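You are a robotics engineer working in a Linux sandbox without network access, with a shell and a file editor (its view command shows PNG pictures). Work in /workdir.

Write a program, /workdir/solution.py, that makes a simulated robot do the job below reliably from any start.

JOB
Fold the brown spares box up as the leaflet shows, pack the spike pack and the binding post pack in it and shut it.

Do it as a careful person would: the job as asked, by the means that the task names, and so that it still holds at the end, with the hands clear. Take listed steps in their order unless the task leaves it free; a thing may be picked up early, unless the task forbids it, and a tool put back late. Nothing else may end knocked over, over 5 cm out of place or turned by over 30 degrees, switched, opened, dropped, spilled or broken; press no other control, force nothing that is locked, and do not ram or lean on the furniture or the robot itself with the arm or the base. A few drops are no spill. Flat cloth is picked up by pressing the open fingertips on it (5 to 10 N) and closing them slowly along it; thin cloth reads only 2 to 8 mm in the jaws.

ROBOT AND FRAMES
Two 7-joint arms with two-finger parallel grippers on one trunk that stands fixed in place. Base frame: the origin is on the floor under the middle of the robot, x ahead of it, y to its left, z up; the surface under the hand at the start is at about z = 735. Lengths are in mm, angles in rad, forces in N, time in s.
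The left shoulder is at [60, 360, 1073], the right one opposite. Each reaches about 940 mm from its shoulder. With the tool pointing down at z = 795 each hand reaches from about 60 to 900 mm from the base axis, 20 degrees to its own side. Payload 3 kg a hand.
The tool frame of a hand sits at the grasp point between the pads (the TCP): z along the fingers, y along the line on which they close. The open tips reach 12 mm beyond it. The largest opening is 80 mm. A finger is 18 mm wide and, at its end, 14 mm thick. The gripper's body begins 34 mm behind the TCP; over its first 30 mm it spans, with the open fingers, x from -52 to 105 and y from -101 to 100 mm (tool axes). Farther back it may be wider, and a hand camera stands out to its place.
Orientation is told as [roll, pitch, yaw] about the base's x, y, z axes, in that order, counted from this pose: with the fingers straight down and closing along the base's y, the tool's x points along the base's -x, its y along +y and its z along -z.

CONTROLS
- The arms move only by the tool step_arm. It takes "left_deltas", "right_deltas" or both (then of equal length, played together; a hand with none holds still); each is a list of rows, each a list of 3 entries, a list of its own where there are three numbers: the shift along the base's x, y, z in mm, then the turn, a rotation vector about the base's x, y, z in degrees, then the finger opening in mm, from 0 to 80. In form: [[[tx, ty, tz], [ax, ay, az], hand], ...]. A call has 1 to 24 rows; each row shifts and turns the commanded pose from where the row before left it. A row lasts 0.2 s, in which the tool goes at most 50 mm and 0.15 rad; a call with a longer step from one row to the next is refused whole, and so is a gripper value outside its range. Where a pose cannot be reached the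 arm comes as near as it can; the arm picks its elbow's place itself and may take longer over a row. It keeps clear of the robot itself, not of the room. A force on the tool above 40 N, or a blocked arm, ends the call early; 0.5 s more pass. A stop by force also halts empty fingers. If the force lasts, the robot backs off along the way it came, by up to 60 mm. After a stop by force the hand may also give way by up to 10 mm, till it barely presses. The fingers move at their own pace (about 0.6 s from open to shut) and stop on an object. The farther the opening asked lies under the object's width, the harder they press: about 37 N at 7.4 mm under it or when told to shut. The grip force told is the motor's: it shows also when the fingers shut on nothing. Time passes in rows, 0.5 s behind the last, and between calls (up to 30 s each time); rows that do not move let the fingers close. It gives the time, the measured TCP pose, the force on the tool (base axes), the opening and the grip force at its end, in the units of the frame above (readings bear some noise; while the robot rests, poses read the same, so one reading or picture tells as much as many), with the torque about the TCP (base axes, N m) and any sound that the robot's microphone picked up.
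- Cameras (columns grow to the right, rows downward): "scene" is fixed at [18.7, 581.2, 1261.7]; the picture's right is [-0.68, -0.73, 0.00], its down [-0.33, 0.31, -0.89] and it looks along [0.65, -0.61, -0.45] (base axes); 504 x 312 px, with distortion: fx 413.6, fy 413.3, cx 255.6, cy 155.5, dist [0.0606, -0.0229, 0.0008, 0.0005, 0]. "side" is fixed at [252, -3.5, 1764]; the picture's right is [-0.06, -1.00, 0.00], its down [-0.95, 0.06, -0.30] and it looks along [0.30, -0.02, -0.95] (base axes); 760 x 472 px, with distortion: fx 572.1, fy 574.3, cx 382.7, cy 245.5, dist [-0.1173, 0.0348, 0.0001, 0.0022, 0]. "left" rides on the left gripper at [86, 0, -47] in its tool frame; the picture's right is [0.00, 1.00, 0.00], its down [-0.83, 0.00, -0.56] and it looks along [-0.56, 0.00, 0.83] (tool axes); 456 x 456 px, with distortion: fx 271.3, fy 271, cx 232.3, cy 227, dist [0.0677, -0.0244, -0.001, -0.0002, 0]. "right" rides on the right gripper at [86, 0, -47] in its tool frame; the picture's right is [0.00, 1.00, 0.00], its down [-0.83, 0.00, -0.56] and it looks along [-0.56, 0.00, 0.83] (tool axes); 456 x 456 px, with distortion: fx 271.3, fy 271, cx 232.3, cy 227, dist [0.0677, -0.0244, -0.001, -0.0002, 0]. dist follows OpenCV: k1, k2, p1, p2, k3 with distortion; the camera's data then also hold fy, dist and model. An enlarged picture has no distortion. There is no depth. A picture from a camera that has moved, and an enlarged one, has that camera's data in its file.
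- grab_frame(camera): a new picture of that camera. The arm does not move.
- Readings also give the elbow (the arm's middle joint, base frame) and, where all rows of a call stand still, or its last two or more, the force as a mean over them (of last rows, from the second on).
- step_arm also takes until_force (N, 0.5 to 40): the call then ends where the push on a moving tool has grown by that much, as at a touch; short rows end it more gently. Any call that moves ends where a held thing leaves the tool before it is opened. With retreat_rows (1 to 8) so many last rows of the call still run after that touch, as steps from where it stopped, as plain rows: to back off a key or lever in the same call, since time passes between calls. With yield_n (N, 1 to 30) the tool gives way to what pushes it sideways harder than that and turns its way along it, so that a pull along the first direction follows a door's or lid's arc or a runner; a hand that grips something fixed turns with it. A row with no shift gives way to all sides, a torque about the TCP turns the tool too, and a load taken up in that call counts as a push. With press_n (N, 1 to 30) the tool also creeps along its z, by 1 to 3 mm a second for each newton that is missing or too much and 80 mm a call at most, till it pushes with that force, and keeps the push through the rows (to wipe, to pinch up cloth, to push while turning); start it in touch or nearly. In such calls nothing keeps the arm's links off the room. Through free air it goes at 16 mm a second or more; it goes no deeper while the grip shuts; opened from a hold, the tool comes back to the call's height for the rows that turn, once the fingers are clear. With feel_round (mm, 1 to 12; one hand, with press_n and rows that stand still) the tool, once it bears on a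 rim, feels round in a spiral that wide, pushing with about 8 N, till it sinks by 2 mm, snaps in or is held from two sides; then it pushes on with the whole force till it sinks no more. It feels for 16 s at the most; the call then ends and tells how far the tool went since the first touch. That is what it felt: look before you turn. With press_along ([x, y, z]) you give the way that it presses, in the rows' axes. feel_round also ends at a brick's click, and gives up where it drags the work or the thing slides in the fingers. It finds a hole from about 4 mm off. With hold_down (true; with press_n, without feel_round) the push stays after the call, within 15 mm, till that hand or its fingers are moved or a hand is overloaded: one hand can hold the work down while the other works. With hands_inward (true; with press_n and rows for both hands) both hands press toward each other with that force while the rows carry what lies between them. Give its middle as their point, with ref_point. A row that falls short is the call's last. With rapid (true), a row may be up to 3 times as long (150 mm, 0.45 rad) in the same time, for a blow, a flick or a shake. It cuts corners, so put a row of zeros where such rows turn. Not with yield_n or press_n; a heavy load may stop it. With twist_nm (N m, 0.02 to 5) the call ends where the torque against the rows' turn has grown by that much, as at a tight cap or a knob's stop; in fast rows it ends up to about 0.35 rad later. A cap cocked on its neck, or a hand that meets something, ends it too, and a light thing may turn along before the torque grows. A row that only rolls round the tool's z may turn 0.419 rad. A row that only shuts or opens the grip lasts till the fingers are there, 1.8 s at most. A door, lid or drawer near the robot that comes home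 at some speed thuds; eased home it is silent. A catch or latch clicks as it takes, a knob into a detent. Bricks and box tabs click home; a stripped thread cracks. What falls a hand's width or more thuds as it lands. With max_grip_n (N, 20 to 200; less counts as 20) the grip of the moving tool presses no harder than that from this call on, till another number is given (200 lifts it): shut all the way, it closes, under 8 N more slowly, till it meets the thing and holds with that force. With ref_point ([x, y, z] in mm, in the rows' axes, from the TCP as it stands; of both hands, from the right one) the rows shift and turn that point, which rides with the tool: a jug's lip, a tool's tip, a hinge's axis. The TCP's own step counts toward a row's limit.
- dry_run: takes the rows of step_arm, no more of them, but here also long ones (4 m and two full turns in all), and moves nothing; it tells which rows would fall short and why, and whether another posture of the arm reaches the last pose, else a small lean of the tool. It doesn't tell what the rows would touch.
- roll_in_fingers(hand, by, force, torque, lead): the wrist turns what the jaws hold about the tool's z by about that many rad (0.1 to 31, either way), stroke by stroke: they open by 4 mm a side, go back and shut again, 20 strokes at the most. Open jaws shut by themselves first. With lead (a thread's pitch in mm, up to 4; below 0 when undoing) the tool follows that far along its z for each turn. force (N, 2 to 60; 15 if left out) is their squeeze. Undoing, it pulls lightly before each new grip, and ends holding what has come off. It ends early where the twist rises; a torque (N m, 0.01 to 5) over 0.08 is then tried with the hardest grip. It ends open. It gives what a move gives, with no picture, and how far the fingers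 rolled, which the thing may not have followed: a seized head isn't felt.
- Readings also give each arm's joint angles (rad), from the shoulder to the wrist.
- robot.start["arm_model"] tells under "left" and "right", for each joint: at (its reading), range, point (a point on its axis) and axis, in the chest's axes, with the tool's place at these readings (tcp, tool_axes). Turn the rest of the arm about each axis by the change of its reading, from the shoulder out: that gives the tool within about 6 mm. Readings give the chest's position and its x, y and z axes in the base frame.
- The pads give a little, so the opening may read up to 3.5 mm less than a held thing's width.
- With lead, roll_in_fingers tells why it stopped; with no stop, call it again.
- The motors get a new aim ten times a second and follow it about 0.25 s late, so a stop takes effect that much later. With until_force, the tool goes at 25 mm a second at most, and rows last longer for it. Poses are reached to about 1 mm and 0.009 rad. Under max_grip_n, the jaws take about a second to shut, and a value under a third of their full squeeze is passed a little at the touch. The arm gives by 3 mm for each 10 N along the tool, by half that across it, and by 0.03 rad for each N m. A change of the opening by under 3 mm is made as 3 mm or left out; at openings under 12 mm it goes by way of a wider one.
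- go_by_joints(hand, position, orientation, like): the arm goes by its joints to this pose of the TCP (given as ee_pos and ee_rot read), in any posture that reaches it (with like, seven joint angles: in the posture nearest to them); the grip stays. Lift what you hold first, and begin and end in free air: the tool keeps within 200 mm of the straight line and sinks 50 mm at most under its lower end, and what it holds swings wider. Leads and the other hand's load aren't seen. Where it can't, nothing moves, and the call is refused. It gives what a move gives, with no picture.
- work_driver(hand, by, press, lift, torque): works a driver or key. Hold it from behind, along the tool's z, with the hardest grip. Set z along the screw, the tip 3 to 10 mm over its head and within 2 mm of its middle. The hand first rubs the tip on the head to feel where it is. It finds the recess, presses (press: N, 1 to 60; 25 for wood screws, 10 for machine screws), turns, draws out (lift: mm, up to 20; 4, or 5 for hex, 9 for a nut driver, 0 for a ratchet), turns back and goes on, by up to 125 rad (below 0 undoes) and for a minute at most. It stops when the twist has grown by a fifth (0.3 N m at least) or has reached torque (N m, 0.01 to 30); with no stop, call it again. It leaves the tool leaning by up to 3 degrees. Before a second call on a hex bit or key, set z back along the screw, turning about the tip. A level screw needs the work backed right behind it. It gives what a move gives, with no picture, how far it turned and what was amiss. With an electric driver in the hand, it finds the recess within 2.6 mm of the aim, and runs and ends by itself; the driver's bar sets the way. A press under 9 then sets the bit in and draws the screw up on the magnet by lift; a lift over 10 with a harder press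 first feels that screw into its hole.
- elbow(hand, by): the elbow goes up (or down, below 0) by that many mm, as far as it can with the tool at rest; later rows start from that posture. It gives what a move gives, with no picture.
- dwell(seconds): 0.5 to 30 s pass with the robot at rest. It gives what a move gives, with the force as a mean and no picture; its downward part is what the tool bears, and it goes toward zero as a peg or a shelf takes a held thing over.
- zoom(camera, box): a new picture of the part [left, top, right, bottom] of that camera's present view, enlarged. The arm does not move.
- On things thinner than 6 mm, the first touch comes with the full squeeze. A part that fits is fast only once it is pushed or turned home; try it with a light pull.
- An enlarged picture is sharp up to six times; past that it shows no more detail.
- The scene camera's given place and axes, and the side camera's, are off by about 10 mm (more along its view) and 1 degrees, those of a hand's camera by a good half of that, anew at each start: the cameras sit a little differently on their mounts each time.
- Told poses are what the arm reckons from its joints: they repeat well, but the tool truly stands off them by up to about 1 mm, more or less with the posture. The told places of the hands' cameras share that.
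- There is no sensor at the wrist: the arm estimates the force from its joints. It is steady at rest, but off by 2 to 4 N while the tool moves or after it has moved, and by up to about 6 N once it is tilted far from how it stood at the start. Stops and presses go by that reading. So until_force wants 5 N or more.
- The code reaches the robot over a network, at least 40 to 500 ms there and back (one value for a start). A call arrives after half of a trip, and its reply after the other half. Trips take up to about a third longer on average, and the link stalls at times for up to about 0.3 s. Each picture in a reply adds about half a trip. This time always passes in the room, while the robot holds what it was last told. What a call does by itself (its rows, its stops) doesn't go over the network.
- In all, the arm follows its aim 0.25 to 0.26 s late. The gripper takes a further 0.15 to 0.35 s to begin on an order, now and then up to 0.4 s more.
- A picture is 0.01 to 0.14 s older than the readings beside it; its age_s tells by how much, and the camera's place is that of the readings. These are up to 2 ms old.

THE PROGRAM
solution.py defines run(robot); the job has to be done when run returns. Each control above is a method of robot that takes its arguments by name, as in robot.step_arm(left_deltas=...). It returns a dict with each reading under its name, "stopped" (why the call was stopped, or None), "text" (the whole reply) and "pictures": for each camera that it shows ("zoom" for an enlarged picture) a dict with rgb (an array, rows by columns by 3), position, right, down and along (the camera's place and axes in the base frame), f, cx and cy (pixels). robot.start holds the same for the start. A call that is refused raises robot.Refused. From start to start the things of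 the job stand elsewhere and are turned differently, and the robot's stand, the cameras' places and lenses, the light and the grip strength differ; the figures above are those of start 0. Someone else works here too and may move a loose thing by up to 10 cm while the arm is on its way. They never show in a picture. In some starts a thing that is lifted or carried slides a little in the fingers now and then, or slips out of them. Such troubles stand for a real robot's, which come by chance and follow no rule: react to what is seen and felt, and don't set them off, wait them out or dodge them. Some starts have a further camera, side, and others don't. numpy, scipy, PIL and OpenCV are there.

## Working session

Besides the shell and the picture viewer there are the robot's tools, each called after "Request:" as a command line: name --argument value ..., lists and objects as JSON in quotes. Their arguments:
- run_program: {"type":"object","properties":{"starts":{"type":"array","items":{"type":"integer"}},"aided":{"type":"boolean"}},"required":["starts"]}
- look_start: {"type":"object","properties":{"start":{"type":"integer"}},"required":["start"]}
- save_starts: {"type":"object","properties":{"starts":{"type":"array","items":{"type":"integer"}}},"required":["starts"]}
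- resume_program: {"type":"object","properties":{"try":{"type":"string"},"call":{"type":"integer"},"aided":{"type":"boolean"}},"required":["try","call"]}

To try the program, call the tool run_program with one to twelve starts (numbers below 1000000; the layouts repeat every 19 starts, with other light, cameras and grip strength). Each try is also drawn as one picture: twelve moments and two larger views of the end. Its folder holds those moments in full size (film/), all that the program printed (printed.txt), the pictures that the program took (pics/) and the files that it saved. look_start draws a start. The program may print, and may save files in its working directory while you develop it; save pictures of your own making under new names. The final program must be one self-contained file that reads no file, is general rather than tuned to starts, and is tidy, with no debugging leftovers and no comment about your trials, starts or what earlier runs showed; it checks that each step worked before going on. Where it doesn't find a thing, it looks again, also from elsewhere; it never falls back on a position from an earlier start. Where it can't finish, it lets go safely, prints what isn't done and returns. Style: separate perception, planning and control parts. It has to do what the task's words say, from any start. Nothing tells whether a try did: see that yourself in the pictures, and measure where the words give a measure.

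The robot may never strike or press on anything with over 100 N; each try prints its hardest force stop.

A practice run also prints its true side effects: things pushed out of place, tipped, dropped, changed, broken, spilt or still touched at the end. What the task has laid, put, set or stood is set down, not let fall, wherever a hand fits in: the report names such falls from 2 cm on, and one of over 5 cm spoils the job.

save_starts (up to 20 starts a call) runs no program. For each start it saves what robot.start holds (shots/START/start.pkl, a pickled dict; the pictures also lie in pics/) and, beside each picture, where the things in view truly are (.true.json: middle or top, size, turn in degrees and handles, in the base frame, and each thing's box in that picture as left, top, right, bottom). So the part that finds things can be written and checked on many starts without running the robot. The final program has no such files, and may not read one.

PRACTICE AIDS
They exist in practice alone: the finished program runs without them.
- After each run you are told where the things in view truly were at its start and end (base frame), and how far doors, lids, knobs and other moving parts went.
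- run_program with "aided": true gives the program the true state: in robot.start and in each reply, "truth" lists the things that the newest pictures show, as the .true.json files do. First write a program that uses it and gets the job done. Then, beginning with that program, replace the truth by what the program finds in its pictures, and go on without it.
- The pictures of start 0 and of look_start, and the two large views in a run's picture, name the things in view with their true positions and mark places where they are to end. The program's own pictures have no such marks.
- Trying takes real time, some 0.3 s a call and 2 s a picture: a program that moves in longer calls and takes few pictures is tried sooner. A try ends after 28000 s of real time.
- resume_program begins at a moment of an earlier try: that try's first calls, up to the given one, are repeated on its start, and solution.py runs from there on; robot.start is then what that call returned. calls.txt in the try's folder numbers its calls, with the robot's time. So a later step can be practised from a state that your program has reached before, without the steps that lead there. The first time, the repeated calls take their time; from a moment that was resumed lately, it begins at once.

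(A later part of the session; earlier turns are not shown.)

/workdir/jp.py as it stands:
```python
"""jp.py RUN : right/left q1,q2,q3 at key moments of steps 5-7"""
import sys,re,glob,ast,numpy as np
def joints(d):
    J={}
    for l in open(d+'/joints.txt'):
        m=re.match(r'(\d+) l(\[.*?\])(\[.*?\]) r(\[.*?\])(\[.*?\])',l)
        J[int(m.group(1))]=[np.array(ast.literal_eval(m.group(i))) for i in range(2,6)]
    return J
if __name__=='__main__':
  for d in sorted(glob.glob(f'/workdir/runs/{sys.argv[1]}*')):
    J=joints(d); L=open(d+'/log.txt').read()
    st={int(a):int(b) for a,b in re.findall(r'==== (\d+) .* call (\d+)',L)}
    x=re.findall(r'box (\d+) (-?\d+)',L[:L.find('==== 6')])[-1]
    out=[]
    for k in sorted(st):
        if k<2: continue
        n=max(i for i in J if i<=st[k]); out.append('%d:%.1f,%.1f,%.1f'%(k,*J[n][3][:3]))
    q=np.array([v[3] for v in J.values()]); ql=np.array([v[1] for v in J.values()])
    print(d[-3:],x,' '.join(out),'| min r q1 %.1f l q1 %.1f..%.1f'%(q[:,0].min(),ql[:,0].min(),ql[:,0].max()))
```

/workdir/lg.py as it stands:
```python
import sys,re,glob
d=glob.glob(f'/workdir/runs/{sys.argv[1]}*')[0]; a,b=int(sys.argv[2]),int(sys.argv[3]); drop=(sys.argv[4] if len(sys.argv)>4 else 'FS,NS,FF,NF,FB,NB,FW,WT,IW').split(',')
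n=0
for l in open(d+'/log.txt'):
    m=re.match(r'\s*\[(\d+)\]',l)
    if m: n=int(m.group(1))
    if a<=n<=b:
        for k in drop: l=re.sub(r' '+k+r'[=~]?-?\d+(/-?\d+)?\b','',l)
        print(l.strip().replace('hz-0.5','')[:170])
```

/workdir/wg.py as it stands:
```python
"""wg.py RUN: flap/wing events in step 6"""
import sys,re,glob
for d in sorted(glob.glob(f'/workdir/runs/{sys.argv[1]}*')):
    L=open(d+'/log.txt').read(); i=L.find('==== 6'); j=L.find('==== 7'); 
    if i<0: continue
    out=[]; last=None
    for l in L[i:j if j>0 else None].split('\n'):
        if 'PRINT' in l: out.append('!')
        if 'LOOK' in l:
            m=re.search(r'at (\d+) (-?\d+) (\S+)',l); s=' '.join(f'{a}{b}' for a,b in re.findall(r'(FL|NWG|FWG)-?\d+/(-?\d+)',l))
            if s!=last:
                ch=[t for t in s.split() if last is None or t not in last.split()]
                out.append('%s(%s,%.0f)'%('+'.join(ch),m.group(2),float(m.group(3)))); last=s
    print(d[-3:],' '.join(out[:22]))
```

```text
truly, at the end (base frame, mm): brown spares box middle [488.0, -147.0, 736.0], turned -180.0 degrees; spike pack middle [511.0, 80.0, 746.0], turned 180.0 degrees; brown spares box inside top [488.0, -149.0, 738.0], turned -180.0 degrees; binding post pack middle [391.0, 79.0, 746.0], turned -180.0 degrees; brown spares box lid flap middle [489.0, -397.0, 893.0], turned to 54.8 degrees (shut 90.0, open 0.0); brown spares box lid middle [489.0, -336.0, 821.0], turned to -0.2 degrees (shut 90.0, open 0.0); brown spares box right lid wing middle [389.0, -329.0, 834.0], turned to 49.3 degrees (shut 90.0, open 0.0); brown spares box right back ear middle [425.0, -231.0, 762.0], turned to 87.9 degrees (shut 90.0, open 0.0); brown spares box left back ear middle [551.0, -231.0,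 762.0], turned to 88.5 degrees (shut 90.0, open 0.0); brown spares box back wall middle [488.0, -253.0, 753.0], turned to 39.6 degrees (shut 90.0, open 0.0); brown spares box left lid wing middle [595.0, -338.0, 823.0], turned to 0.1 degrees (shut 90.0, open 0.0); brown spares box wall top middle [488.0, -63.0, 788.0], turned to 82.8 degrees (shut 90.0, open 0.0); brown spares box right side middle [396.0, -147.0, 762.0], turned to 89.7 degrees (shut 90.0, open 0.0); brown spares box left side middle [580.0, -147.0, 762.0], turned to 89.5 degrees (shut 90.0, open 0.0); brown spares box inner wall middle [488.0, -67.0, 763.0], turned to 96.4 degrees (shut 90.0, open 0.0); brown spares box front wall middle [488.0, -60.0, 762.0], turned to 89.5 degrees (shut 90.0, open 0.0)
truly, parts that move: brown spares box back wall turns from 90 (shut) to 0 (open) degrees: -0 at the start, -1.1 to 91 on the way, 39.6 at the end; brown spares box left side turns from 90 (shut) to 0 (open) degrees: 0 at the start, 0 to 157.3 on the way, 89.5 at the end; brown spares box left back ear turns from 90 (shut) to 0 (open) degrees: 0 at the start, -61 to 150.2 on the way, 88.5 at the end; brown spares box right side turns from 90 (shut) to 0 (open) degrees: 0 at the start, 0 to 160.7 on the way, 89.7 at the end; brown spares box front wall turns from 90 (shut) to 0 (open) degrees: -0 at the start, -0.3 to 90.5 on the way, 89.5 at the end; brown spares box right back ear turns from 90 (shut) to 0 (open) degrees: 0 at the start, -72.9 to 148.9 on the way, 87.9 at the end; brown spares box left front ear turns from 90 (shut) to 0 (open) degrees: -0 at the start, -60.7 to 143.6 on the way, 89.8 at the end; brown spares box wall top turns from 90 (shut) to 0 (open) degrees: -0 at the start, -0.4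 to 98.2 on the way, 82.8 at the end
locking the front wall: stopped in row 16 (left hand): the force on the tool passed its limit at 40 N (the readings are from after the stop); the commanded pose is now the measured one
folding the near wing: stopped in row 2 (right hand): the arm was blocked (arm near the robot's body); the commanded pose is now the measured one
folding the near wing: stopped in row 2 (right hand): the arm was blocked (arm near the robot's body); the commanded pose is now the measured one
folding the near wing: stopped in row 2 (right hand): the arm was blocked (arm near the robot's body); the commanded pose is now the measured one
folding the near wing: stopped in row 2 (right hand): the arm was blocked (arm near the robot's body); the commanded pose is now the measured one
FAILED in 6 fold the flap and the wings: folding the near wing: no success in 12 tries

start 224: the program ran to its end; ended at 888 s after 433 calls; force stops 1, the hardest at 40 N; side effects: none; picture: runs/083_start224/film.png
truly, at the start (base frame, mm): brown spares box middle [550.0, -196.0, 736.0], turned 175.0 degrees; spike pack middle [649.0, 53.0, 746.0], turned -62.0 degrees; brown spares box inside top [550.0, -198.0, 738.0], turned 175.0 degrees; binding post pack middle [498.0, 145.0, 746.0], turned -2.0 degrees; brown spares box back wall middle [540.0, -308.0, 736.0], turned to -0.0 degrees (shut 90.0, open 0.0); brown spares box lid middle [529.0, -414.0, 736.0], turned to 0.0 degrees (shut 90.0, open 0.0); brown spares box right back ear middle [423.0, -296.0, 736.0], turned to 0.0 degrees (shut 90.0, open 0.0); brown spares box right lid wing middle [423.0, -408.0, 736.0], turned to 0.0 degrees (shut 90.0, open 0.0); brown spares box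 inner wall middle [566.0, -27.0, 736.0], turned to -0.0 degrees (shut 90.0, open 0.0); brown spares box left back ear middle [656.0, -318.0, 736.0], turned to 0.0 degrees (shut 90.0, open 0.0); brown spares box left lid wing middle [636.0, -428.0, 736.0], turned to 0.0 degrees (shut 90.0, open 0.0); brown spares box right front ear middle [444.0, -73.0, 736.0], turned to -0.0 degrees (shut 90.0, open 0.0); brown spares box wall top middle [563.0, -55.0, 736.0], turned to -0.0 degrees (shut 90.0, open 0.0); brown spares box right side middle [433.0, -185.0, 736.0], turned to 0.0 degrees (shut 90.0, open 0.0); brown spares box lid flap middle [520.0, -516.0, 736.0], turned to 0.0 degrees (shut 90.0, open 0.0); brown spares box front wall middle [561.0, -84.0, 736.0], turned to -0.0 degrees (shut 90.0, open 0.0)
truly, at the end (base frame, mm): brown spares box middle [490.0, -133.0, 736.0], turned 179.0 degrees; spike pack middle [522.0, -115.0, 749.0], turned -91.0 degrees; brown spares box inside top [490.0, -135.0, 738.0], turned 179.0 degrees; binding post pack middle [459.0, -165.0, 749.0], turned -91.0 degrees; brown spares box right front ear middle [429.0, -49.0, 762.0], turned to 89.6 degrees (shut 90.0, open 0.0); brown spares box wall top middle [491.0, -49.0, 788.0], turned to 86.7 degrees (shut 90.0, open 0.0); brown spares box right side middle [399.0, -132.0, 762.0], turned to 90.1 degrees (shut 90.0, open 0.0); brown spares box right lid wing middle [406.0, -136.0, 765.0], turned to 99.2 degrees (shut 90.0, open 0.0); brown spares box front wall middle [491.0, -46.0, 762.0], turned to 89.4 degrees (shut 90.0, open 0.0); brown spares box inner wall middle [491.0, -53.0, 763.0], turned to 92.5 degrees (shut 90.0, open 0.0); brown spares box lid flap middle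 [491.0, -58.0, 761.0], turned to 85.4 degrees (shut 90.0, open 0.0); brown spares box lid middle [490.0, -140.0, 785.0], turned to 94.3 degrees (shut 90.0, open 0.0); brown spares box left front ear middle [554.0, -50.0, 762.0], turned to 89.6 degrees (shut 90.0, open 0.0); brown spares box right back ear middle [426.0, -215.0, 762.0], turned to 89.5 degrees (shut 90.0, open 0.0); brown spares box back wall middle [489.0, -220.0, 762.0], turned to 87.7 degrees (shut 90.0, open 0.0); brown spares box left lid wing middle [576.0, -139.0, 765.0], turned to 93.3 degrees (shut 90.0, open 0.0)
truly, parts that move: brown spares box back wall turns from 90 (shut) to 0 (open) degrees: -0 at the start, -1.2 to 91 on the way, 87.7 at the end; brown spares box lid turns from 90 (shut) to 0 (open) degrees: 0 at the start, -1.2 to 94.3 on the way, 94.3 at the end; brown spares box right back ear turns from 90 (shut) to 0 (open) degrees: 0 at the start, -73.9 to 150.6 on the way, 89.5 at the end; brown spares box right lid wing turns from 90 (shut) to 0 (open) degrees: 0 at the start, 0 to 172 on the way, 99.2 at the end; brown spares box inner wall turns from 90 (shut) to 0 (open) degrees: -0 at the start, -1.4 to 110.2 on the way, 92.5 at the end; brown spares box left back ear turns from 90 (shut) to 0 (open) degrees: 0 at the start, -60.1 to 147.7 on the way, 89.5 at the end; brown spares box left lid wing turns from 90 (shut) to 0 (open) degrees: 0 at the start, 0 to 163.1 on the way, 93.3 at the end; brown spares box right front ear turns from 90 (shut) to 0 (open) degrees: -0 at the start, -73.5 to 145.3 on the way, 89.6 at the end
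folding the far side: stopped in row 16 (right hand): the force on the tool passed its limit at 40 N (the readings are from after the stop); the commanded pose is now the measured one
DONE 885.4

start 225: the program ran to its end; ended at 875 s after 389 calls; force stops 0; side effects: none; picture: runs/083_start225/film.png
truly, at the start (base frame, mm): brown spares box middle [587.0, -109.0, 736.0], turned -177.0 degrees; spike pack middle [449.0, 266.0, 746.0], turned 14.0 degrees; brown spares box inside top [587.0, -111.0, 738.0], turned -177.0 degrees; binding post pack middle [653.0, 179.0, 746.0], turned 167.0 degrees; brown spares box back wall middle [592.0, -221.0, 736.0], turned to -0.0 degrees (shut 90.0, open 0.0); brown spares box inner wall middle [580.0, 61.0, 736.0], turned to -0.0 degrees (shut 90.0, open 0.0); brown spares box right back ear middle [475.0, -226.0, 736.0], turned to 0.0 degrees (shut 90.0, open 0.0); brown spares box left back ear middle [709.0, -215.0, 736.0], turned to 0.0 degrees (shut 90.0, open 0.0); brown spares box right side middle [470.0, -114.0, 736.0], turned to 0.0 degrees (shut 90.0, open 0.0); brown spares box left side middle [704.0, -104.0, 736.0], turned to 0.0 degrees (shut 90.0, open 0.0); brown spares box lid middle [597.0, -328.0, 736.0], turned to 0.0 degrees (shut 90.0, open 0.0); brown spares box wall top middle [581.0, 32.0, 736.0], turned to -0.0 degrees (shut 90.0, open 0.0); brown spares box front wall middle [582.0, 3.0, 736.0], turned to -0.0 degrees (shut 90.0, open 0.0); brown spares box right lid wing middle [490.0, -336.0, 736.0], turned to 0.0 degrees (shut 90.0, open 0.0); brown spares box left lid wing middle [703.0, -327.0, 736.0], turned to 0.0 degrees (shut 90.0, open 0.0); oak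 diffuser block middle [530.0, 495.0, 760.0], turned -85.0 degrees
truly, at the end (base frame, mm): brown spares box middle [545.0, -91.0, 736.0], turned 178.0 degrees; spike pack middle [576.0, -73.0, 749.0], turned -91.0 degrees; binding post pack middle [513.0, -123.0, 749.0], turned 89.0 degrees; brown spares box right front ear middle [485.0, -6.0, 762.0], turned to 89.6 degrees (shut 90.0, open 0.0); brown spares box wall top middle [547.0, -7.0, 788.0], turned to 87.8 degrees (shut 90.0, open 0.0); brown spares box right side middle [453.0, -89.0, 762.0], turned to 90.1 degrees (shut 90.0, open 0.0); brown spares box right lid wing middle [457.0, -93.0, 764.0], turned to 88.1 degrees (shut 90.0, open 0.0); brown spares box front wall middle [547.0, -4.0, 762.0], turned to 89.4 degrees (shut 90.0, open 0.0); brown spares box inner wall middle [547.0, -11.0, 763.0], turned to 91.4 degrees (shut 90.0, open 0.0); brown spares box lid flap middle [547.0, -16.0, 760.0], turned to 85.1 degrees (shut 90.0, open 0.0); brown spares box lid middle [545.0, -98.0, 784.0], turned to 94.6 degrees (shut 90.0, open 0.0); brown spares box left front ear middle [609.0, -9.0, 762.0], turned to 89.6 degrees (shut 90.0, open 0.0); brown spares box back wall middle [543.0, -179.0, 762.0], turned to 87.7 degrees (shut 90.0, open 0.0); brown spares box left lid wing middle [630.0, -98.0, 764.0], turned to 93.7 degrees (shut 90.0, open 0.0); brown spares box left side middle [636.0, -93.0, 762.0], turned to 90.1 degrees (shut 90.0, open 0.0); brown spares box left back ear middle [606.0, -176.0, 762.0], turned to 89.5 degrees (shut 90.0, open 0.0)
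truly, parts that move: brown spares box back wall turns from 90 (shut) to 0 (open) degrees: -0 at the start, -1.1 to 90.6 on the way, 87.7 at the end; brown spares box inner wall turns from 90 (shut) to 0 (open) degrees: -0 at the start, -0.1 to 109.6 on the way, 91.4 at the end; brown spares box right back ear turns from 90 (shut) to 0 (open) degrees: 0 at the start, -71.3 to 149.5 on the way, 89.5 at the end; brown spares box left back ear turns from 90 (shut) to 0 (open) degrees: 0 at the start, -62.3 to 152.6 on the way, 89.5 at the end; brown spares box right side turns from 90 (shut) to 0 (open) degrees: 0 at the start, 0 to 160.2 on the way, 90.1 at the end; brown spares box left side turns from 90 (shut) to 0 (open) degrees: 0 at the start, 0 to 157.8 on the way, 90.1 at the end; brown spares box lid turns from 90 (shut) to 0 (open) degrees: 0 at the start, -1.2 to 94.6 on the way, 94.6 at the end; brown spares box wall top turns from 90 (shut) to 0 (open) degrees: -0 at the start, -0.4 to 98.5 on the way, 87.8 at the end
DONE 872.2

start 229: the program ran to its end; ended at 908 s after 399 calls; force stops 0; side effects: none; picture: runs/083_start229/film.png
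truly, at the start (base frame, mm): brown spares box middle [686.0, -162.0, 736.0], turned 163.0 degrees; spike pack middle [844.0, 124.0, 746.0], turned -135.0 degrees; brown spares box inside top [685.0, -163.0, 738.0], turned 163.0 degrees; binding post pack middle [633.0, 112.0, 746.0], turned 3.0 degrees; oak diffuser block middle [680.0, 395.0, 760.0], turned -85.0 degrees; brown spares box right back ear middle [541.0, -234.0, 736.0], turned to 0.0 degrees (shut 90.0, open 0.0); brown spares box right side middle [574.0, -127.0, 736.0], turned to 0.0 degrees (shut 90.0, open 0.0); brown spares box right lid wing middle [517.0, -343.0, 736.0], turned to 0.0 degrees (shut 90.0, open 0.0); brown spares box back wall middle [652.0, -269.0, 736.0], turned to -0.0 degrees (shut 90.0, open 0.0); oak diffuser block middle [680.0, 475.0, 780.0], turned -90.0 degrees; brown spares box right front ear middle [607.0, -20.0, 736.0], turned to -0.0 degrees (shut 90.0, open 0.0); brown spares box lid middle [620.0, -371.0, 736.0], turned to 0.0 degrees (shut 90.0, open 0.0); cherry diffuser block middle [805.0, 395.0, 775.0], turned -86.0 degrees; brown spares box inner wall middle [736.0, 0.0, 736.0], turned to -0.0 degrees (shut 90.0, open 0.0); brown spares box left back ear middle [764.0, -303.0, 736.0], turned to 0.0 degrees (shut 90.0, open 0.0); brown spares box wall top middle [727.0, -27.0, 736.0], turned to -0.0 degrees (shut 90.0, open 0.0)
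truly, at the end (base frame, mm): brown spares box middle [636.0, -8.0, 736.0], turned 179.0 degrees; spike pack middle [669.0, 13.0, 749.0], turned 88.0 degrees; binding post pack middle [605.0, -37.0, 749.0], turned -91.0 degrees; brown spares box right front ear middle [575.0, 77.0, 762.0], turned to 89.6 degrees (shut 90.0, open 0.0); brown spares box wall top middle [637.0, 76.0, 788.0], turned to 85.6 degrees (shut 90.0, open 0.0); brown spares box right side middle [544.0, -6.0, 762.0], turned to 89.8 degrees (shut 90.0, open 0.0); brown spares box right lid wing middle [551.0, -11.0, 764.0], turned to 96.2 degrees (shut 90.0, open 0.0); brown spares box front wall middle [637.0, 79.0, 762.0], turned to 89.5 degrees (shut 90.0, open 0.0); brown spares box inner wall middle [637.0, 72.0, 763.0], turned to 93.6 degrees (shut 90.0, open 0.0); brown spares box lid flap middle [637.0, 67.0, 760.0], turned to 85.1 degrees (shut 90.0, open 0.0); brown spares box lid middle [636.0, -15.0, 784.0], turned to 94.6 degrees (shut 90.0, open 0.0); brown spares box left front ear middle [700.0, 74.0, 762.0], turned to 89.6 degrees (shut 90.0, open 0.0); brown spares box right back ear middle [571.0, -90.0, 762.0], turned to 89.5 degrees (shut 90.0, open 0.0); brown spares box back wall middle [634.0, -95.0, 762.0], turned to 87.7 degrees (shut 90.0, open 0.0); brown spares box left lid wing middle [721.0, -14.0, 764.0], turned to 95.0 degrees (shut 90.0, open 0.0); brown spares box left side middle [727.0, -10.0, 762.0], turned to 89.8 degrees (shut 90.0, open 0.0)
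truly, parts that move: brown spares box right back ear turns from 90 (shut) to 0 (open) degrees: 0 at the start, -71.5 to 147.7 on the way, 89.5 at the end; brown spares box right side turns from 90 (shut) to 0 (open) degrees: 0 at the start, -0.1 to 160.2 on the way, 89.8 at the end; brown spares box right lid wing turns from 90 (shut) to 0 (open) degrees: 0 at the start, 0 to 166 on the way, 96.2 at the end; brown spares box back wall turns from 90 (shut) to 0 (open) degrees: -0 at the start, -1.3 to 90.5 on the way, 87.7 at the end; brown spares box right front ear turns from 90 (shut) to 0 (open) degrees: -0 at the start, -71.1 to 144.3 on the way, 89.6 at the end; brown spares box lid turns from 90 (shut) to 0 (open) degrees: 0 at the start, -1.2 to 94.6 on the way, 94.6 at the end; brown spares box inner wall turns from 90 (shut) to 0 (open) degrees: -0 at the start, -1.1 to 109.4 on the way, 93.6 at the end; brown spares box left back ear turns from 90 (shut) to 0 (open) degrees: 0 at the start, -36.1 to 149 on the way, 89.5 at the end
laying out: the spike pack is not in the fingers
DONE 905.3

start 232: the program ran to its end; ended at 1517 s after 667 calls; force stops 1, the hardest at 40 N; side effects: none; picture: runs/083_start232/film.png
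truly, at the start (base frame, mm): brown spares box middle [514.0, -276.0, 736.0], turned 151.0 degrees; spike pack middle [533.0, 135.0, 746.0], turned -153.0 degrees; brown spares box inside top [513.0, -277.0, 738.0], turned 151.0 degrees; binding post pack middle [560.0, 37.0, 746.0], turned 142.0 degrees; brown spares box left back ear middle [562.0, -430.0, 736.0], turned to 0.0 degrees (shut 90.0, open 0.0); brown spares box left lid wing middle [499.0, -522.0, 736.0], turned to 0.0 degrees (shut 90.0, open 0.0); brown spares box back wall middle [459.0, -374.0, 736.0], turned to -0.0 degrees (shut 90.0, open 0.0); cherry diffuser block middle [605.0, 345.0, 775.0], turned -86.0 degrees; brown spares box left side middle [616.0, -332.0, 736.0], turned to 0.0 degrees (shut 90.0, open 0.0); brown spares box lid middle [408.0, -468.0, 736.0], turned to 0.0 degrees (shut 90.0, open 0.0); leaflet middle [811.0, -50.0, 868.0], turned 90.0 degrees; oak diffuser block middle [480.0, 345.0, 760.0], turned -85.0 degrees; leaflet middle [820.0, -512.0, 868.0], turned -89.0 degrees; brown spares box right back ear middle [357.0, -317.0, 736.0], turned to 0.0 degrees (shut 90.0, open 0.0); brown spares box inner wall middle [596.0, -127.0, 736.0], turned to -0.0 degrees (shut 90.0, open 0.0); brown spares box lid flap middle [358.0, -557.0, 736.0], turned to 0.0 degrees (shut 90.0, open 0.0)
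truly, at the end (base frame, mm): brown spares box middle [493.0, -122.0, 736.0], turned 178.0 degrees; spike pack middle [525.0, -103.0, 749.0], turned 88.0 degrees; brown spares box inside top [493.0, -124.0, 738.0], turned 178.0 degrees; binding post pack middle [461.0, -153.0, 749.0], turned 89.0 degrees; brown spares box right front ear middle [433.0, -37.0, 762.0], turned to 89.6 degrees (shut 90.0, open 0.0); brown spares box wall top middle [496.0, -38.0, 788.0], turned to 83.9 degrees (shut 90.0, open 0.0); brown spares box right side middle [402.0, -119.0, 762.0], turned to 89.6 degrees (shut 90.0, open 0.0); brown spares box right lid wing middle [408.0, -124.0, 765.0], turned to 96.1 degrees (shut 90.0, open 0.0); brown spares box front wall middle [496.0, -35.0, 762.0], turned to 89.5 degrees (shut 90.0, open 0.0); brown spares box inner wall middle [496.0, -42.0, 763.0], turned to 95.3 degrees (shut 90.0, open 0.0); brown spares box lid flap middle [496.0, -47.0, 761.0], turned to 85.6 degrees (shut 90.0, open 0.0); brown spares box lid middle [493.0, -129.0, 785.0], turned to 94.2 degrees (shut 90.0, open 0.0); brown spares box left front ear middle [558.0, -40.0, 762.0], turned to 89.6 degrees (shut 90.0, open 0.0); brown spares box right back ear middle [428.0, -204.0, 762.0], turned to 89.5 degrees (shut 90.0, open 0.0); brown spares box back wall middle [491.0, -210.0, 762.0], turned to 87.7 degrees (shut 90.0, open 0.0); brown spares box left lid wing middle [580.0, -129.0, 765.0], turned to 91.0 degrees (shut 90.0, open 0.0)
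truly, parts that move: brown spares box left back ear turns from 90 (shut) to 0 (open) degrees: 0 at the start, -64.3 to 149.9 on the way, 89.5 at the end; brown spares box left lid wing turns from 90 (shut) to 0 (open) degrees: 0 at the start, 0 to 162.2 on the way, 91 at the end; brown spares box back wall turns from 90 (shut) to 0 (open) degrees: -0 at the start, -0.8 to 91.2 on the way, 87.7 at the end; brown spares box left side turns from 90 (shut) to 0 (open) degrees: 0 at the start, 0 to 158.3 on the way, 89.6 at the end; brown spares box lid turns from 90 (shut) to 0 (open) degrees: 0 at the start, -2.1 to 94.2 on the way, 94.2 at the end; brown spares box right back ear turns from 90 (shut) to 0 (open) degrees: 0 at the start, -65.4 to 150.2 on the way, 89.5 at the end; brown spares box inner wall turns from 90 (shut) to 0 (open) degrees: -0 at the start, -1.3 to 109.8 on the way, 95.3 at the end; brown spares box lid flap turns from 90 (shut) to 0 (open) degrees: 0 at the start, 0 to 112.7 on the way, 85.6 at the end
folding the flap: stopped in row 8 (left hand): the force on the tool passed its limit at 40 N (the readings are from after the stop); the commanded pose is now the measured one
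DONE 1513.3

start 233: the program ran to its end; ended at 915 s after 452 calls; force stops 0; side effects: none; picture: runs/083_start233/film.png
truly, at the start (base frame, mm): brown spares box middle [476.0, -204.0, 736.0], turned -170.0 degrees; spike pack middle [511.0, 76.0, 746.0], turned 121.0 degrees; brown spares box inside top [476.0, -205.0, 738.0], turned -170.0 degrees; binding post pack middle [389.0, 77.0, 746.0], turned 69.0 degrees; brown spares box left back ear middle [611.0, -293.0, 736.0], turned to 0.0 degrees (shut 90.0, open 0.0); brown spares box left side middle [591.0, -183.0, 736.0], turned to 0.0 degrees (shut 90.0, open 0.0); brown spares box back wall middle [496.0, -314.0, 736.0], turned to -0.0 degrees (shut 90.0, open 0.0); brown spares box left lid wing middle [621.0, -403.0, 736.0], turned to 0.0 degrees (shut 90.0, open 0.0); brown spares box lid middle [515.0, -419.0, 736.0], turned to 0.0 degrees (shut 90.0, open 0.0); brown spares box left front ear middle [571.0, -72.0, 736.0], turned to -0.0 degrees (shut 90.0, open 0.0); leaflet middle [823.0, -444.0, 868.0], turned -91.0 degrees; brown spares box right back ear middle [381.0, -335.0, 736.0], turned to 0.0 degrees (shut 90.0, open 0.0); brown spares box front wall middle [456.0, -93.0, 736.0], turned to -0.0 degrees (shut 90.0, open 0.0); brown spares box right side middle [361.0, -225.0, 736.0], turned to 0.0 degrees (shut 90.0, open 0.0); brown spares box right lid wing middle [411.0, -442.0, 736.0], turned to 0.0 degrees (shut 90.0, open 0.0); brown spares box lid flap middle [534.0, -520.0, 736.0], turned to 0.0 degrees (shut 90.0, open 0.0)
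truly, at the end (base frame, mm): brown spares box middle [491.0, -125.0, 736.0], turned 179.0 degrees; spike pack middle [524.0, -105.0, 749.0], turned 89.0 degrees; brown spares box inside top [491.0, -126.0, 738.0], turned 179.0 degrees; binding post pack middle [459.0, -155.0, 749.0], turned 88.0 degrees; brown spares box right front ear middle [431.0, -40.0, 762.0], turned to 89.6 degrees (shut 90.0, open 0.0); brown spares box wall top middle [493.0, -41.0, 788.0], turned to 84.8 degrees (shut 90.0, open 0.0); brown spares box right side middle [399.0, -122.0, 762.0], turned to 89.8 degrees (shut 90.0, open 0.0); brown spares box right lid wing middle [404.0, -127.0, 764.0], turned to 90.2 degrees (shut 90.0, open 0.0); brown spares box front wall middle [493.0, -38.0, 762.0], turned to 89.5 degrees (shut 90.0, open 0.0); brown spares box inner wall middle [493.0, -45.0, 763.0], turned to 94.3 degrees (shut 90.0, open 0.0); brown spares box lid flap middle [493.0, -49.0, 760.0], turned to 85.1 degrees (shut 90.0, open 0.0); brown spares box lid middle [491.0, -132.0, 784.0], turned to 94.6 degrees (shut 90.0, open 0.0); brown spares box left front ear middle [555.0, -43.0, 762.0], turned to 89.6 degrees (shut 90.0, open 0.0); brown spares box back wall middle [488.0, -212.0, 762.0], turned to 87.7 degrees (shut 90.0, open 0.0); brown spares box left lid wing middle [575.0, -131.0, 764.0], turned to 96.6 degrees (shut 90.0, open 0.0); brown spares box left side middle [582.0, -127.0, 762.0], turned to 89.7 degrees (shut 90.0, open 0.0)
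truly, parts that move: brown spares box left back ear turns from 90 (shut) to 0 (open) degrees: 0 at the start, -57 to 148.9 on the way, 89.5 at the end; brown spares box left side turns from 90 (shut) to 0 (open) degrees: 0 at the start, 0 to 156.2 on the way, 89.7 at the end; brown spares box back wall turns from 90 (shut) to 0 (open) degrees: -0 at the start, -0.9 to 91 on the way, 87.7 at the end; brown spares box left lid wing turns from 90 (shut) to 0 (open) degrees: 0 at the start, 0 to 165 on the way, 96.6 at the end; brown spares box lid turns from 90 (shut) to 0 (open) degrees: 0 at the start, -1.1 to 94.6 on the way, 94.6 at the end; brown spares box left front ear turns from 90 (shut) to 0 (open) degrees: -0 at the start, -56.7 to 145.1 on the way, 89.6 at the end; brown spares box right back ear turns from 90 (shut) to 0 (open) degrees: 0 at the start, -73.2 to 152.4 on the way, 89.5 at the end; brown spares box front wall turns from 90 (shut) to 0 (open) degrees: -0 at the start, -0.2 to 90.6 on the way, 89.5 at the end
locking the front wall: the arm does not get there
DONE 912.6

start 243: the program ran to its end; ended at 875 s after 437 calls; force stops 1, the hardest at 40 N; side effects: none; picture: runs/083_start243/film.png
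truly, at the start (base frame, mm): brown spares box middle [550.0, -196.0, 736.0], turned 175.0 degrees; spike pack middle [649.0, 53.0, 746.0], turned -62.0 degrees; brown spares box inside top [550.0, -198.0, 738.0], turned 175.0 degrees; binding post pack middle [498.0, 145.0, 746.0], turned -2.0 degrees; brown spares box lid middle [529.0, -414.0, 736.0], turned to 0.0 degrees (shut 90.0, open 0.0); brown spares box back wall middle [540.0, -308.0, 736.0], turned to -0.0 degrees (shut 90.0, open 0.0); brown spares box right lid wing middle [423.0, -408.0, 736.0], turned to 0.0 degrees (shut 90.0, open 0.0); brown spares box right back ear middle [423.0, -296.0, 736.0], turned to 0.0 degrees (shut 90.0, open 0.0); brown spares box left lid wing middle [636.0, -428.0, 736.0], turned to 0.0 degrees (shut 90.0, open 0.0); brown spares box left back ear middle [656.0, -318.0, 736.0], turned to 0.0 degrees (shut 90.0, open 0.0); brown spares box lid flap middle [520.0, -516.0, 736.0], turned to 0.0 degrees (shut 90.0, open 0.0); brown spares box right side middle [433.0, -185.0, 736.0], turned to 0.0 degrees (shut 90.0, open 0.0); brown spares box left side middle [667.0, -207.0, 736.0], turned to 0.0 degrees (shut 90.0, open 0.0); brown spares box inner wall middle [566.0, -27.0, 736.0], turned to -0.0 degrees (shut 90.0, open 0.0); leaflet middle [818.0, -463.0, 868.0], turned -89.0 degrees; oak diffuser block middle [480.0, 395.0, 760.0], turned -85.0 degrees
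truly, at the end (base frame, mm): brown spares box middle [494.0, -131.0, 736.0], turned 179.0 degrees; spike pack middle [527.0, -112.0, 749.0], turned -91.0 degrees; brown spares box inside top [494.0, -133.0, 738.0], turned 179.0 degrees; binding post pack middle [464.0, -163.0, 749.0], turned -90.0 degrees; brown spares box right front ear middle [433.0, -47.0, 762.0], turned to 89.6 degrees (shut 90.0, open 0.0); brown spares box wall top middle [495.0, -47.0, 788.0], turned to 88.5 degrees (shut 90.0, open 0.0); brown spares box right side middle [403.0, -130.0, 762.0], turned to 90.2 degrees (shut 90.0, open 0.0); brown spares box right lid wing middle [409.0, -134.0, 764.0], turned to 96.2 degrees (shut 90.0, open 0.0); brown spares box front wall middle [495.0, -44.0, 762.0], turned to 89.4 degrees (shut 90.0, open 0.0); brown spares box inner wall middle [495.0, -51.0, 763.0], turned to 90.8 degrees (shut 90.0, open 0.0); brown spares box lid flap middle [495.0, -56.0, 760.0], turned to 85.1 degrees (shut 90.0, open 0.0); brown spares box lid middle [494.0, -138.0, 784.0], turned to 94.6 degrees (shut 90.0, open 0.0); brown spares box left front ear middle [558.0, -49.0, 762.0], turned to 89.6 degrees (shut 90.0, open 0.0); brown spares box right back ear middle [430.0, -214.0, 762.0], turned to 89.5 degrees (shut 90.0, open 0.0); brown spares box back wall middle [493.0, -219.0, 762.0], turned to 87.7 degrees (shut 90.0, open 0.0); brown spares box left lid wing middle [580.0, -137.0, 764.0], turned to 93.5 degrees (shut 90.0, open 0.0)
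truly, parts that move: brown spares box lid turns from 90 (shut) to 0 (open) degrees: 0 at the start, -1 to 94.6 on the way, 94.6 at the end; brown spares box back wall turns from 90 (shut) to 0 (open) degrees: -0 at the start, -1.1 to 90.6 on the way, 87.7 at the end; brown spares box right lid wing turns from 90 (shut) to 0 (open) degrees: 0 at the start, 0 to 167.3 on the way, 96.2 at the end; brown spares box right back ear turns from 90 (shut) to 0 (open) degrees: 0 at the start, -70.6 to 148.3 on the way, 89.5 at the end; brown spares box left lid wing turns from 90 (shut) to 0 (open) degrees: 0 at the start, 0 to 165.2 on the way, 93.5 at the end; brown spares box left back ear turns from 90 (shut) to 0 (open) degrees: 0 at the start, -64.4 to 150 on the way, 89.5 at the end; brown spares box lid flap turns from 90 (shut) to 0 (open) degrees: 0 at the start, 0 to 111.3 on the way, 85.1 at the end; brown spares box right side turns from 90 (shut) to 0 (open) degrees: 0 at the start, 0 to 160 on the way, 90.2 at the end
folding the near side: stopped in row 1 (left hand): the force on the tool passed its limit at 40 N (the readings are from after the stop); the commanded pose is now the measured one
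DONE 872.8

start 244: the program ran to its end; ended at 903 s after 451 calls; force stops 1, the hardest at 40 N; side effects: none; picture: runs/083_start244/film.png
truly, at the start (base frame, mm): brown spares box middle [587.0, -109.0, 736.0], turned -177.0 degrees; spike pack middle [449.0, 266.0, 746.0], turned 14.0 degrees; brown spares box inside top [587.0, -111.0, 738.0], turned -177.0 degrees; binding post pack middle [653.0, 179.0, 746.0], turned 167.0 degrees; brown spares box left side middle [704.0, -104.0, 736.0], turned to 0.0 degrees (shut 90.0, open 0.0); brown spares box left back ear middle [709.0, -215.0, 736.0], turned to 0.0 degrees (shut 90.0, open 0.0); brown spares box back wall middle [592.0, -221.0, 736.0], turned to -0.0 degrees (shut 90.0, open 0.0); brown spares box left lid wing middle [703.0, -327.0, 736.0], turned to 0.0 degrees (shut 90.0, open 0.0); brown spares box left front ear middle [699.0, 9.0, 736.0], turned to -0.0 degrees (shut 90.0, open 0.0); brown spares box lid middle [597.0, -328.0, 736.0], turned to 0.0 degrees (shut 90.0, open 0.0); brown spares box front wall middle [582.0, 3.0, 736.0], turned to -0.0 degrees (shut 90.0, open 0.0); leaflet middle [857.0, -363.0, 868.0], turned -92.0 degrees; brown spares box right back ear middle [475.0, -226.0, 736.0], turned to 0.0 degrees (shut 90.0, open 0.0); brown spares box right side middle [470.0, -114.0, 736.0], turned to 0.0 degrees (shut 90.0, open 0.0); brown spares box wall top middle [581.0, 32.0, 736.0], turned to -0.0 degrees (shut 90.0, open 0.0); brown spares box inner wall middle [580.0, 61.0, 736.0], turned to -0.0 degrees (shut 90.0, open 0.0)
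truly, at the end (base frame, mm): brown spares box middle [542.0, -94.0, 736.0], turned 179.0 degrees; spike pack middle [574.0, -76.0, 749.0], turned -91.0 degrees; brown spares box inside top [542.0, -96.0, 738.0], turned 179.0 degrees; binding post pack middle [511.0, -126.0, 749.0], turned 89.0 degrees; brown spares box right front ear middle [481.0, -9.0, 762.0], turned to 89.6 degrees (shut 90.0, open 0.0); brown spares box wall top middle [544.0, -11.0, 788.0], turned to 86.9 degrees (shut 90.0, open 0.0); brown spares box right side middle [450.0, -92.0, 762.0], turned to 89.8 degrees (shut 90.0, open 0.0); brown spares box right lid wing middle [457.0, -97.0, 764.0], turned to 97.1 degrees (shut 90.0, open 0.0); brown spares box front wall middle [544.0, -7.0, 762.0], turned to 89.4 degrees (shut 90.0, open 0.0); brown spares box inner wall middle [544.0, -14.0, 763.0], turned to 92.3 degrees (shut 90.0, open 0.0); brown spares box lid flap middle [544.0, -19.0, 760.0], turned to 85.1 degrees (shut 90.0, open 0.0); brown spares box lid middle [542.0, -101.0, 784.0], turned to 94.6 degrees (shut 90.0, open 0.0); brown spares box left front ear middle [606.0, -12.0, 762.0], turned to 89.6 degrees (shut 90.0, open 0.0); brown spares box back wall middle [540.0, -182.0, 762.0], turned to 87.7 degrees (shut 90.0, open 0.0); brown spares box left lid wing middle [626.0, -101.0, 764.0], turned to 98.4 degrees (shut 90.0, open 0.0); brown spares box left side middle [633.0, -96.0, 762.0], turned to 89.7 degrees (shut 90.0, open 0.0)
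truly, parts that move: brown spares box left side turns from 90 (shut) to 0 (open) degrees: 0 at the start, 0 to 156.8 on the way, 89.7 at the end; brown spares box left back ear turns from 90 (shut) to 0 (open) degrees: 0 at the start, -59 to 151.2 on the way, 89.5 at the end; brown spares box back wall turns from 90 (shut) to 0 (open) degrees: -0 at the start, -1.6 to 90.7 on the way, 87.7 at the end; brown spares box left lid wing turns from 90 (shut) to 0 (open) degrees: 0 at the start, 0 to 166.4 on the way, 98.4 at the end; brown spares box left front ear turns from 90 (shut) to 0 (open) degrees: -0 at the start, -58.7 to 145.3 on the way, 89.6 at the end; brown spares box lid turns from 90 (shut) to 0 (open) degrees: 0 at the start, -1.2 to 94.6 on the way, 94.6 at the end; brown spares box front wall turns from 90 (shut) to 0 (open) degrees: -0 at the start, -1.2 to 90.6 on the way, 89.4 at the end; brown spares box right back ear turns from 90 (shut) to 0 (open) degrees: 0 at the start, -71.6 to 150.5 on the way, 89.5 at the end
folding the near side: stopped in row 1 (right hand): the force on the tool passed its limit at 40 N (the readings are from after the stop); the commanded pose is now the measured one
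DONE 901.0
```

```bash
cd /workdir && rm -rf src_083 && cp -r src src_083; python3 wg.py 083 | cut -c1-330; python3 jp.py 083
```

```text
210 FL0(-27,-0) FL9(-25,-0) FL18(-24,-0) FL58(-22,-0) NWG6(-23,-1) NWG13(-23,-1) NWG74(-21,4) NWG95(-21,3) FWG4(-19,3) FWG15(-19,2) FWG93(-20,-0)
213 FL0(-149,1) FL12(-148,1) FL55(-146,0) NWG5(-145,0) NWG14(-145,0) NWG96(-144,1) FWG12(-144,1) FWG94(-144,0)
214 FL0(-155,0) FL11(-154,0) FL56(-152,0) NWG0(-150,0) FL55(-150,0) NWG2(-148,1) NWG6(-148,1) NWG50(-141,10) NWG49(-143,-0) ! ! ! ! !
224 FL0(-151,0) FL12(-151,0) FL53(-144,0) FL52+NWG0(-144,0) NWG5(-144,0) NWG12(-144,1) NWG78(-141,5) NWG99(-141,5) FWG12(-141,5) FWG93(-143,3)
225 FL0(-113,-0) FL12(-112,-0) FL56(-110,-0) NWG0(-110,-1) NWG3(-110,-1) NWG13(-110,-1) NWG88(-109,1) FWG13(-109,1) FL55+FWG94(-111,-0)
229 FL0(-24,1) FL13(-23,0) FL56(-21,0) NWG13(-22,0) NWG96(-20,1) FWG12(-21,1) FWG95(-20,0)
232 FL0(-147,0) ! FL2(-150,0) FL13(-143,0) FL56(-142,-0) NWG0(-141,-0) NWG1(-139,1) NWG8(-139,1) NWG9(-138,1) NWG49(-129,12) FL55(-133,0) NWG96(-133,0) FWG12(-132,-0) FWG91(-135,-2)
233 FL0(-149,0) FL12(-148,0) FL52(-141,-0) NWG3(-141,-0) NWG13(-139,0) NWG90(-140,2) FWG9(-140,2) FWG63(-138,-4) FWG97(-138,-4)
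243 FL0(-149,1) FL13(-149,1) FL57(-146,1) NWG4(-145,0) NWG13(-145,0) NWG96(-145,1) FWG8(-143,0) FWG15(-143,-0) FWG94(-146,-2)
244 FL-0(-113,0) FL12(-113,0) FL55(-111,0) NWG0(-110,0) NWG8(-109,1) NWG15(-109,1) NWG97(-108,1) FWG9(-107,1) FWG74(-107,-3) FWG98(-107,-3)
210 ('633', '-27') 2:-0.3,0.3,0.3 3:-0.3,0.3,0.4 4:-0.1,0.7,0.3 5:-0.4,0.4,0.7 6:-0.6,0.4,0.7 7:-0.8,0.5,0.9 8:-0.1,0.2,-0.1 9:-0.1,0.2,-0.1 | min r q1 -1.2 l q1 -0.5..0.9
213 ('491', '-148') 2:-0.4,-0.1,0.1 3:-1.0,-0.1,0.7 4:-0.8,0.5,0.5 5:-1.6,0.3,1.5 6:-1.5,0.2,1.2 7:-1.1,0.0,0.9 8:0.7,-0.2,-1.2 9:0.7,-0.2,-1.2 | min r q1 -2.5 l q1 -0.5..1.1
214 ('487', '-154') 2:0.1,-0.1,-0.2 3:-1.8,0.4,1.6 4:-0.8,0.6,0.6 5:-1.4,0.4,1.4 6:-1.6,0.2,1.3 | min r q1 -2.5 l q1 -0.1..1.9
224 ('489', '-152') 2:-0.2,-0.1,0.0 3:-0.6,-0.1,0.4 4:-0.4,0.5,0.4 5:-0.8,0.0,1.1 6:-1.6,0.3,1.3 7:-1.3,0.1,1.1 8:0.7,-0.2,-1.1 9:0.7,-0.2,-1.1 | min r q1 -1.8 l q1 -2.2..1.1
225 ('541', '-112') 2:-0.0,0.0,0.1 3:-0.3,0.0,0.4 4:-0.1,0.6,0.3 5:-0.5,0.2,0.9 6:-1.2,0.3,1.0 7:-1.3,0.3,1.2 8:0.2,0.0,-0.6 9:0.2,0.0,-0.6 | min r q1 -1.7 l q1 -0.5..1.0
229 ('635', '-24') 2:-0.3,0.3,0.3 3:-0.3,0.3,0.4 4:-0.1,0.7,0.3 5:-0.3,0.4,0.7 6:-0.6,0.4,0.6 7:-0.9,0.5,0.9 8:-0.1,0.2,-0.0 9:-0.1,0.2,-0.0 | min r q1 -1.2 l q1 -0.5..0.9
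232 ('493', '-148') 2:-0.4,-0.1,0.1 3:-2.0,0.5,1.6 4:-1.0,0.7,0.7 5:-1.6,0.5,1.4 6:-1.6,0.2,1.3 7:-1.8,0.2,1.5 8:0.6,-0.2,-1.0 9:0.6,-0.2,-1.0 | min r q1 -2.5 l q1 -0.5..1.9
233 ('490', '-149') 2:0.0,-0.1,-0.2 3:-0.2,-0.1,0.1 4:-0.2,0.5,0.2 5:-0.5,-0.1,0.3 6:-1.6,0.2,1.3 7:-1.1,-0.1,0.9 8:0.7,-0.2,-1.2 9:0.7,-0.2,-1.2 | min r q1 -1.8 l q1 -2.0..1.1
243 ('490', '-150') 2:-0.2,-0.1,0.1 3:-0.6,-0.1,0.5 4:-0.4,0.5,0.4 5:-0.8,0.0,1.1 6:-1.6,0.3,1.3 7:-1.8,0.3,1.5 8:0.6,-0.2,-1.0 9:0.6,-0.2,-1.0 | min r q1 -2.0 l q1 -2.3..1.1
244 ('540', '-112') 2:-0.1,0.0,0.1 3:-0.3,0.0,0.4 4:-0.1,0.6,0.3 5:-0.5,0.2,0.9 6:-1.2,0.3,1.0 7:-1.4,0.2,1.3 8:0.2,0.0,-0.6 9:0.2,0.0,-0.6 | min r q1 -1.7 l q1 -0.5..1.0
```

```bash
cd /workdir && n=$(grep -o '==== 6.*call [0-9]*' runs/083_start214/log.txt | grep -o '[0-9]*$'); python3 lg.py 083_start214 $((n+20)) $((n+64)) FS,NS,FF,NF,FB,NB,FW,WT,IW,FL | grep -v '^pack' | cut -c1-120 | sed 's/ z87//; s/BW=88 //' | head -48; grep -n -B7 -m1 'near the robot' runs/083_start214/log.txt | cut -c1-110
```

```text
[378] LOOK r at 487 -152 0.1 err -0.2 1.4 -0.2 q 0.98 0.98 BW90/89 TILT90
[379] 779s R(-110,-215,99.7) F0,-0,-1 w57 g0 | BW=89 | box 488 -153 0.1 
[380] 780s L(-1,-113,182.3) F-0,-2,26 w80 g0 R(-110,-214,99.4) F-2,0,-1 w57 g0 | BW=89 | box 488 -153 0.1 
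!! right hand out of reach, approached as far as the arm can: row 1
[381] LOOK r at 488 -150 0.1 err -0.0 2.2 -0.1 q 0.95 BW90/89 TILT90
[382] 782s R(-107,-214,8.8) F-0,1,-2 w57 g0 | BW=89 | box 488 -152 0.3 
[383] 784s R(-101,-215,1.8) F-1,1,-1 w57 g0 | BW=89 | box 488 -152 0.3 
[384] 785s R(-102,-214,1.5) F-3,-1,6 w57 g0 | BW=89 | box 488 -152 0.3 
[385] 787s R(-103,-214,1.8) F-7,-3,8 w54 g10 | BW=89 | box 488 -152 0.3 
[386] 790s R(-99,-214,15.6) F-7,-2,8 w51 g0 | BW=89 | box 489 -152 0.1 
[387] 792s R(-110,-215,21.7) F-1,0,-2 w52 g0 | BW=89 | box 489 -152 0.1 
[388] 794s R(-110,-215,21.9) F-1,-0,-2 w72 g0 | BW=89 | box 489 -152 0.1 
[389] 795s R(-109,-215,70.3) F-1,2,0 w60 g0 | BW=89 | box 489 -152 0.1 
[390] LOOK r at 488 -150 0.1 err -0.2 1.5 0.0 q 0.92 BW89/89 NWG3/0 TILT91
[391] 797s R(-107,-214,8.6) F1,1,1 w56 g0 | BW=89 | box 489 -152 0.1 
[392] 799s R(-102,-215,2.1) F-2,1,2 w56 g0 | BW=89 | box 489 -152 0.1 
[393] 800s R(-102,-215,1.8) F-6,2,10 w56 g0 | BW=89 | box 489 -152 0.1 
[394] 802s R(-103,-215,2.0) F-6,2,10 w53 g7 | BW=89 | box 488 -152 0.3 
[395] 805s R(-100,-215,15.5) F-9,1,8 w50 g0 | BW=89 | box 488 -152 0.3 
[396] 807s R(-110,-215,21.3) F-0,-0,-1 w52 g0 | BW=89 | box 488 -152 0.3 
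[397] 809s R(-110,-215,21.6) F-0,-0,-0 w72 g0 | BW=89 | box 488 -152 0.3 
[398] 810s R(-110,-215,70.1) F1,1,-1 w60 g0 | BW=89 | box 488 -152 0.3 
[399] LOOK r at 488 -150 0.2 err 0.3 1.9 -0.1 q 0.92 BW89/89 NWG4/0 TILT91
[400] 812s R(-107,-214,9.0) F1,2,-0 w56 g0 | BW=89 | box 488 -152 0.3 
[401] 814s R(-101,-214,2.0) F-4,-1,3 w57 g0 | BW=89 | box 488 -152 0.3 
[402] 815s R(-101,-214,1.7) F-5,-3,13 w57 g0 | BW=89 | box 488 -152 0.3 
[403] 816s R(-103,-213,1.7) F-10,-1,10 w53 g6 | BW=89 | box 489 -152 0.4 
[404] 820s R(-99,-214,15.4) F-10,1,11 w50 g0 | BW=89 | box 488 -151 0.5 
[405] 822s R(-110,-214,21.1) F1,2,1 w52 g0 | BW=89 | box 488 -151 0.5 
[406] 824s R(-110,-214,21.4) F1,2,1 w72 g0 | BW=89 | box 488 -151 0.5 
[407] 825s R(-109,-215,69.8) F1,-0,-1 w57 g0 | BW=89 | box 488 -151 0.5 
[408] LOOK r at 488 -149 0.5 err -0.0 2.1 0.0 q 0.92 BW89/89 NWG4/0 TILT91
[409] 827s R(-109,-214,110.1) F1,0,-1 w57 g0 | BW=89 | box 488 -151 0.5 
[410] 828s R(0,-308,150.9) F0,2,-1 w80 g0 | BW=89 | box 488 -151 0.6 
[411] LOOK r at 487 -149 0.7 err -0.5 1.9 0.1 q 0.98 0.98 BW90/89 NWG-1/0 TILT90
[412] 830s R(-109,-214,99.4) F-0,0,-0 w60 g0 | BW=89 | box 488 -151 0.5 
[413] LOOK r at 488 -149 0.6 err -0.2 1.5 0.1 q 0.93 BW90/89 NWG1/0 TILT91
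[414] 833s R(-106,-215,8.6) F1,1,-1 w57 g0 | BW=89 | box 488 -151 0.5 
[415] 834s R(-101,-214,1.9) F-3,-0,1 w57 g0 | BW=89 | box 488 -151 0.5 
[416] 836s R(-101,-214,1.6) F-4,-0,13 w57 g0 | BW=89 | box 488 -151 0.5 
[417] 837s R(-102,-215,1.8) F-8,-2,12 w54 g8 | BW=89 | box 488 -151 0.5 
[418] 841s R(-99,-214,15.4) F-10,1,9 w51 g0 | BW=89 | box 488 -151 0.6 
[419] 843s R(-109,-214,21.8) F-1,1,-0 w52 g0 | BW=89 | box 488 -151 0.6 
[420] 844s R(-110,-215,22.2) F-0,0,0 w72 g0 | BW=89 | box 488 -151 0.6 
[421] 846s R(-110,-215,70.3) F1,-1,-0 w60 g0 | BW=89 | box 488 -151 0.6 
[422] LOOK r at 488 -149 0.6 err -0.2 2.0 -0.0 q 0.90 BW90/89 NWG4/0 TILT91
504-    [488] 1005s R(0,-103,171.2) F-1,0,-1 w33 g0 | FS=90 NS=90 FF=91 NF=91 FB=94 NB=94 FW=90 WT=85 IW=94 BW
505-    [489] 1008s R(1,-184,171.2) F-2,-0,-1 w33 g0 | FS=90 NS=90 FF=91 NF=91 FB~94 NB=96 FW=90 WT=85 IW=94 B
506-    [490] 1012s R(1,-308,149.1) F-0,1,-1 w80 g0 | FS=90 NS=90 FF=91 NF=91 FB=98 NB=98 FW=90 WT=85 IW=94 BW
507-  [491] LOOK r at 488 -142 0.0 err -0.3 1.2 0.0 q 0.99 0.99 BW91/91 FL54/55 NWG51/49 TILT91
508-    [492] 1015s R(-109,-216,99.1) F-1,0,-1 w60 g0 | FS=90 NS=90 FF=91 NF=91 FB~98 NB=98 FW=90 WT=85 IW=94 
509-  [493] LOOK r at 489 -141 -0.3 err 0.7 1.5 -0.2 q 0.95 BW90/91 FL54/55 NWG50/49 TILT91
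510-    [494] 1016s R(-105,-214,73.6) F-1,2,-1 w50 g0 | FS=90 NS=90 FF=90 NF=90 FB~98 NB=90 FW=90 WT=85 IW=94 
511:    !! stopped in row 2 (right hand): the arm was blocked (arm near the robot's body); the commanded pose 
```

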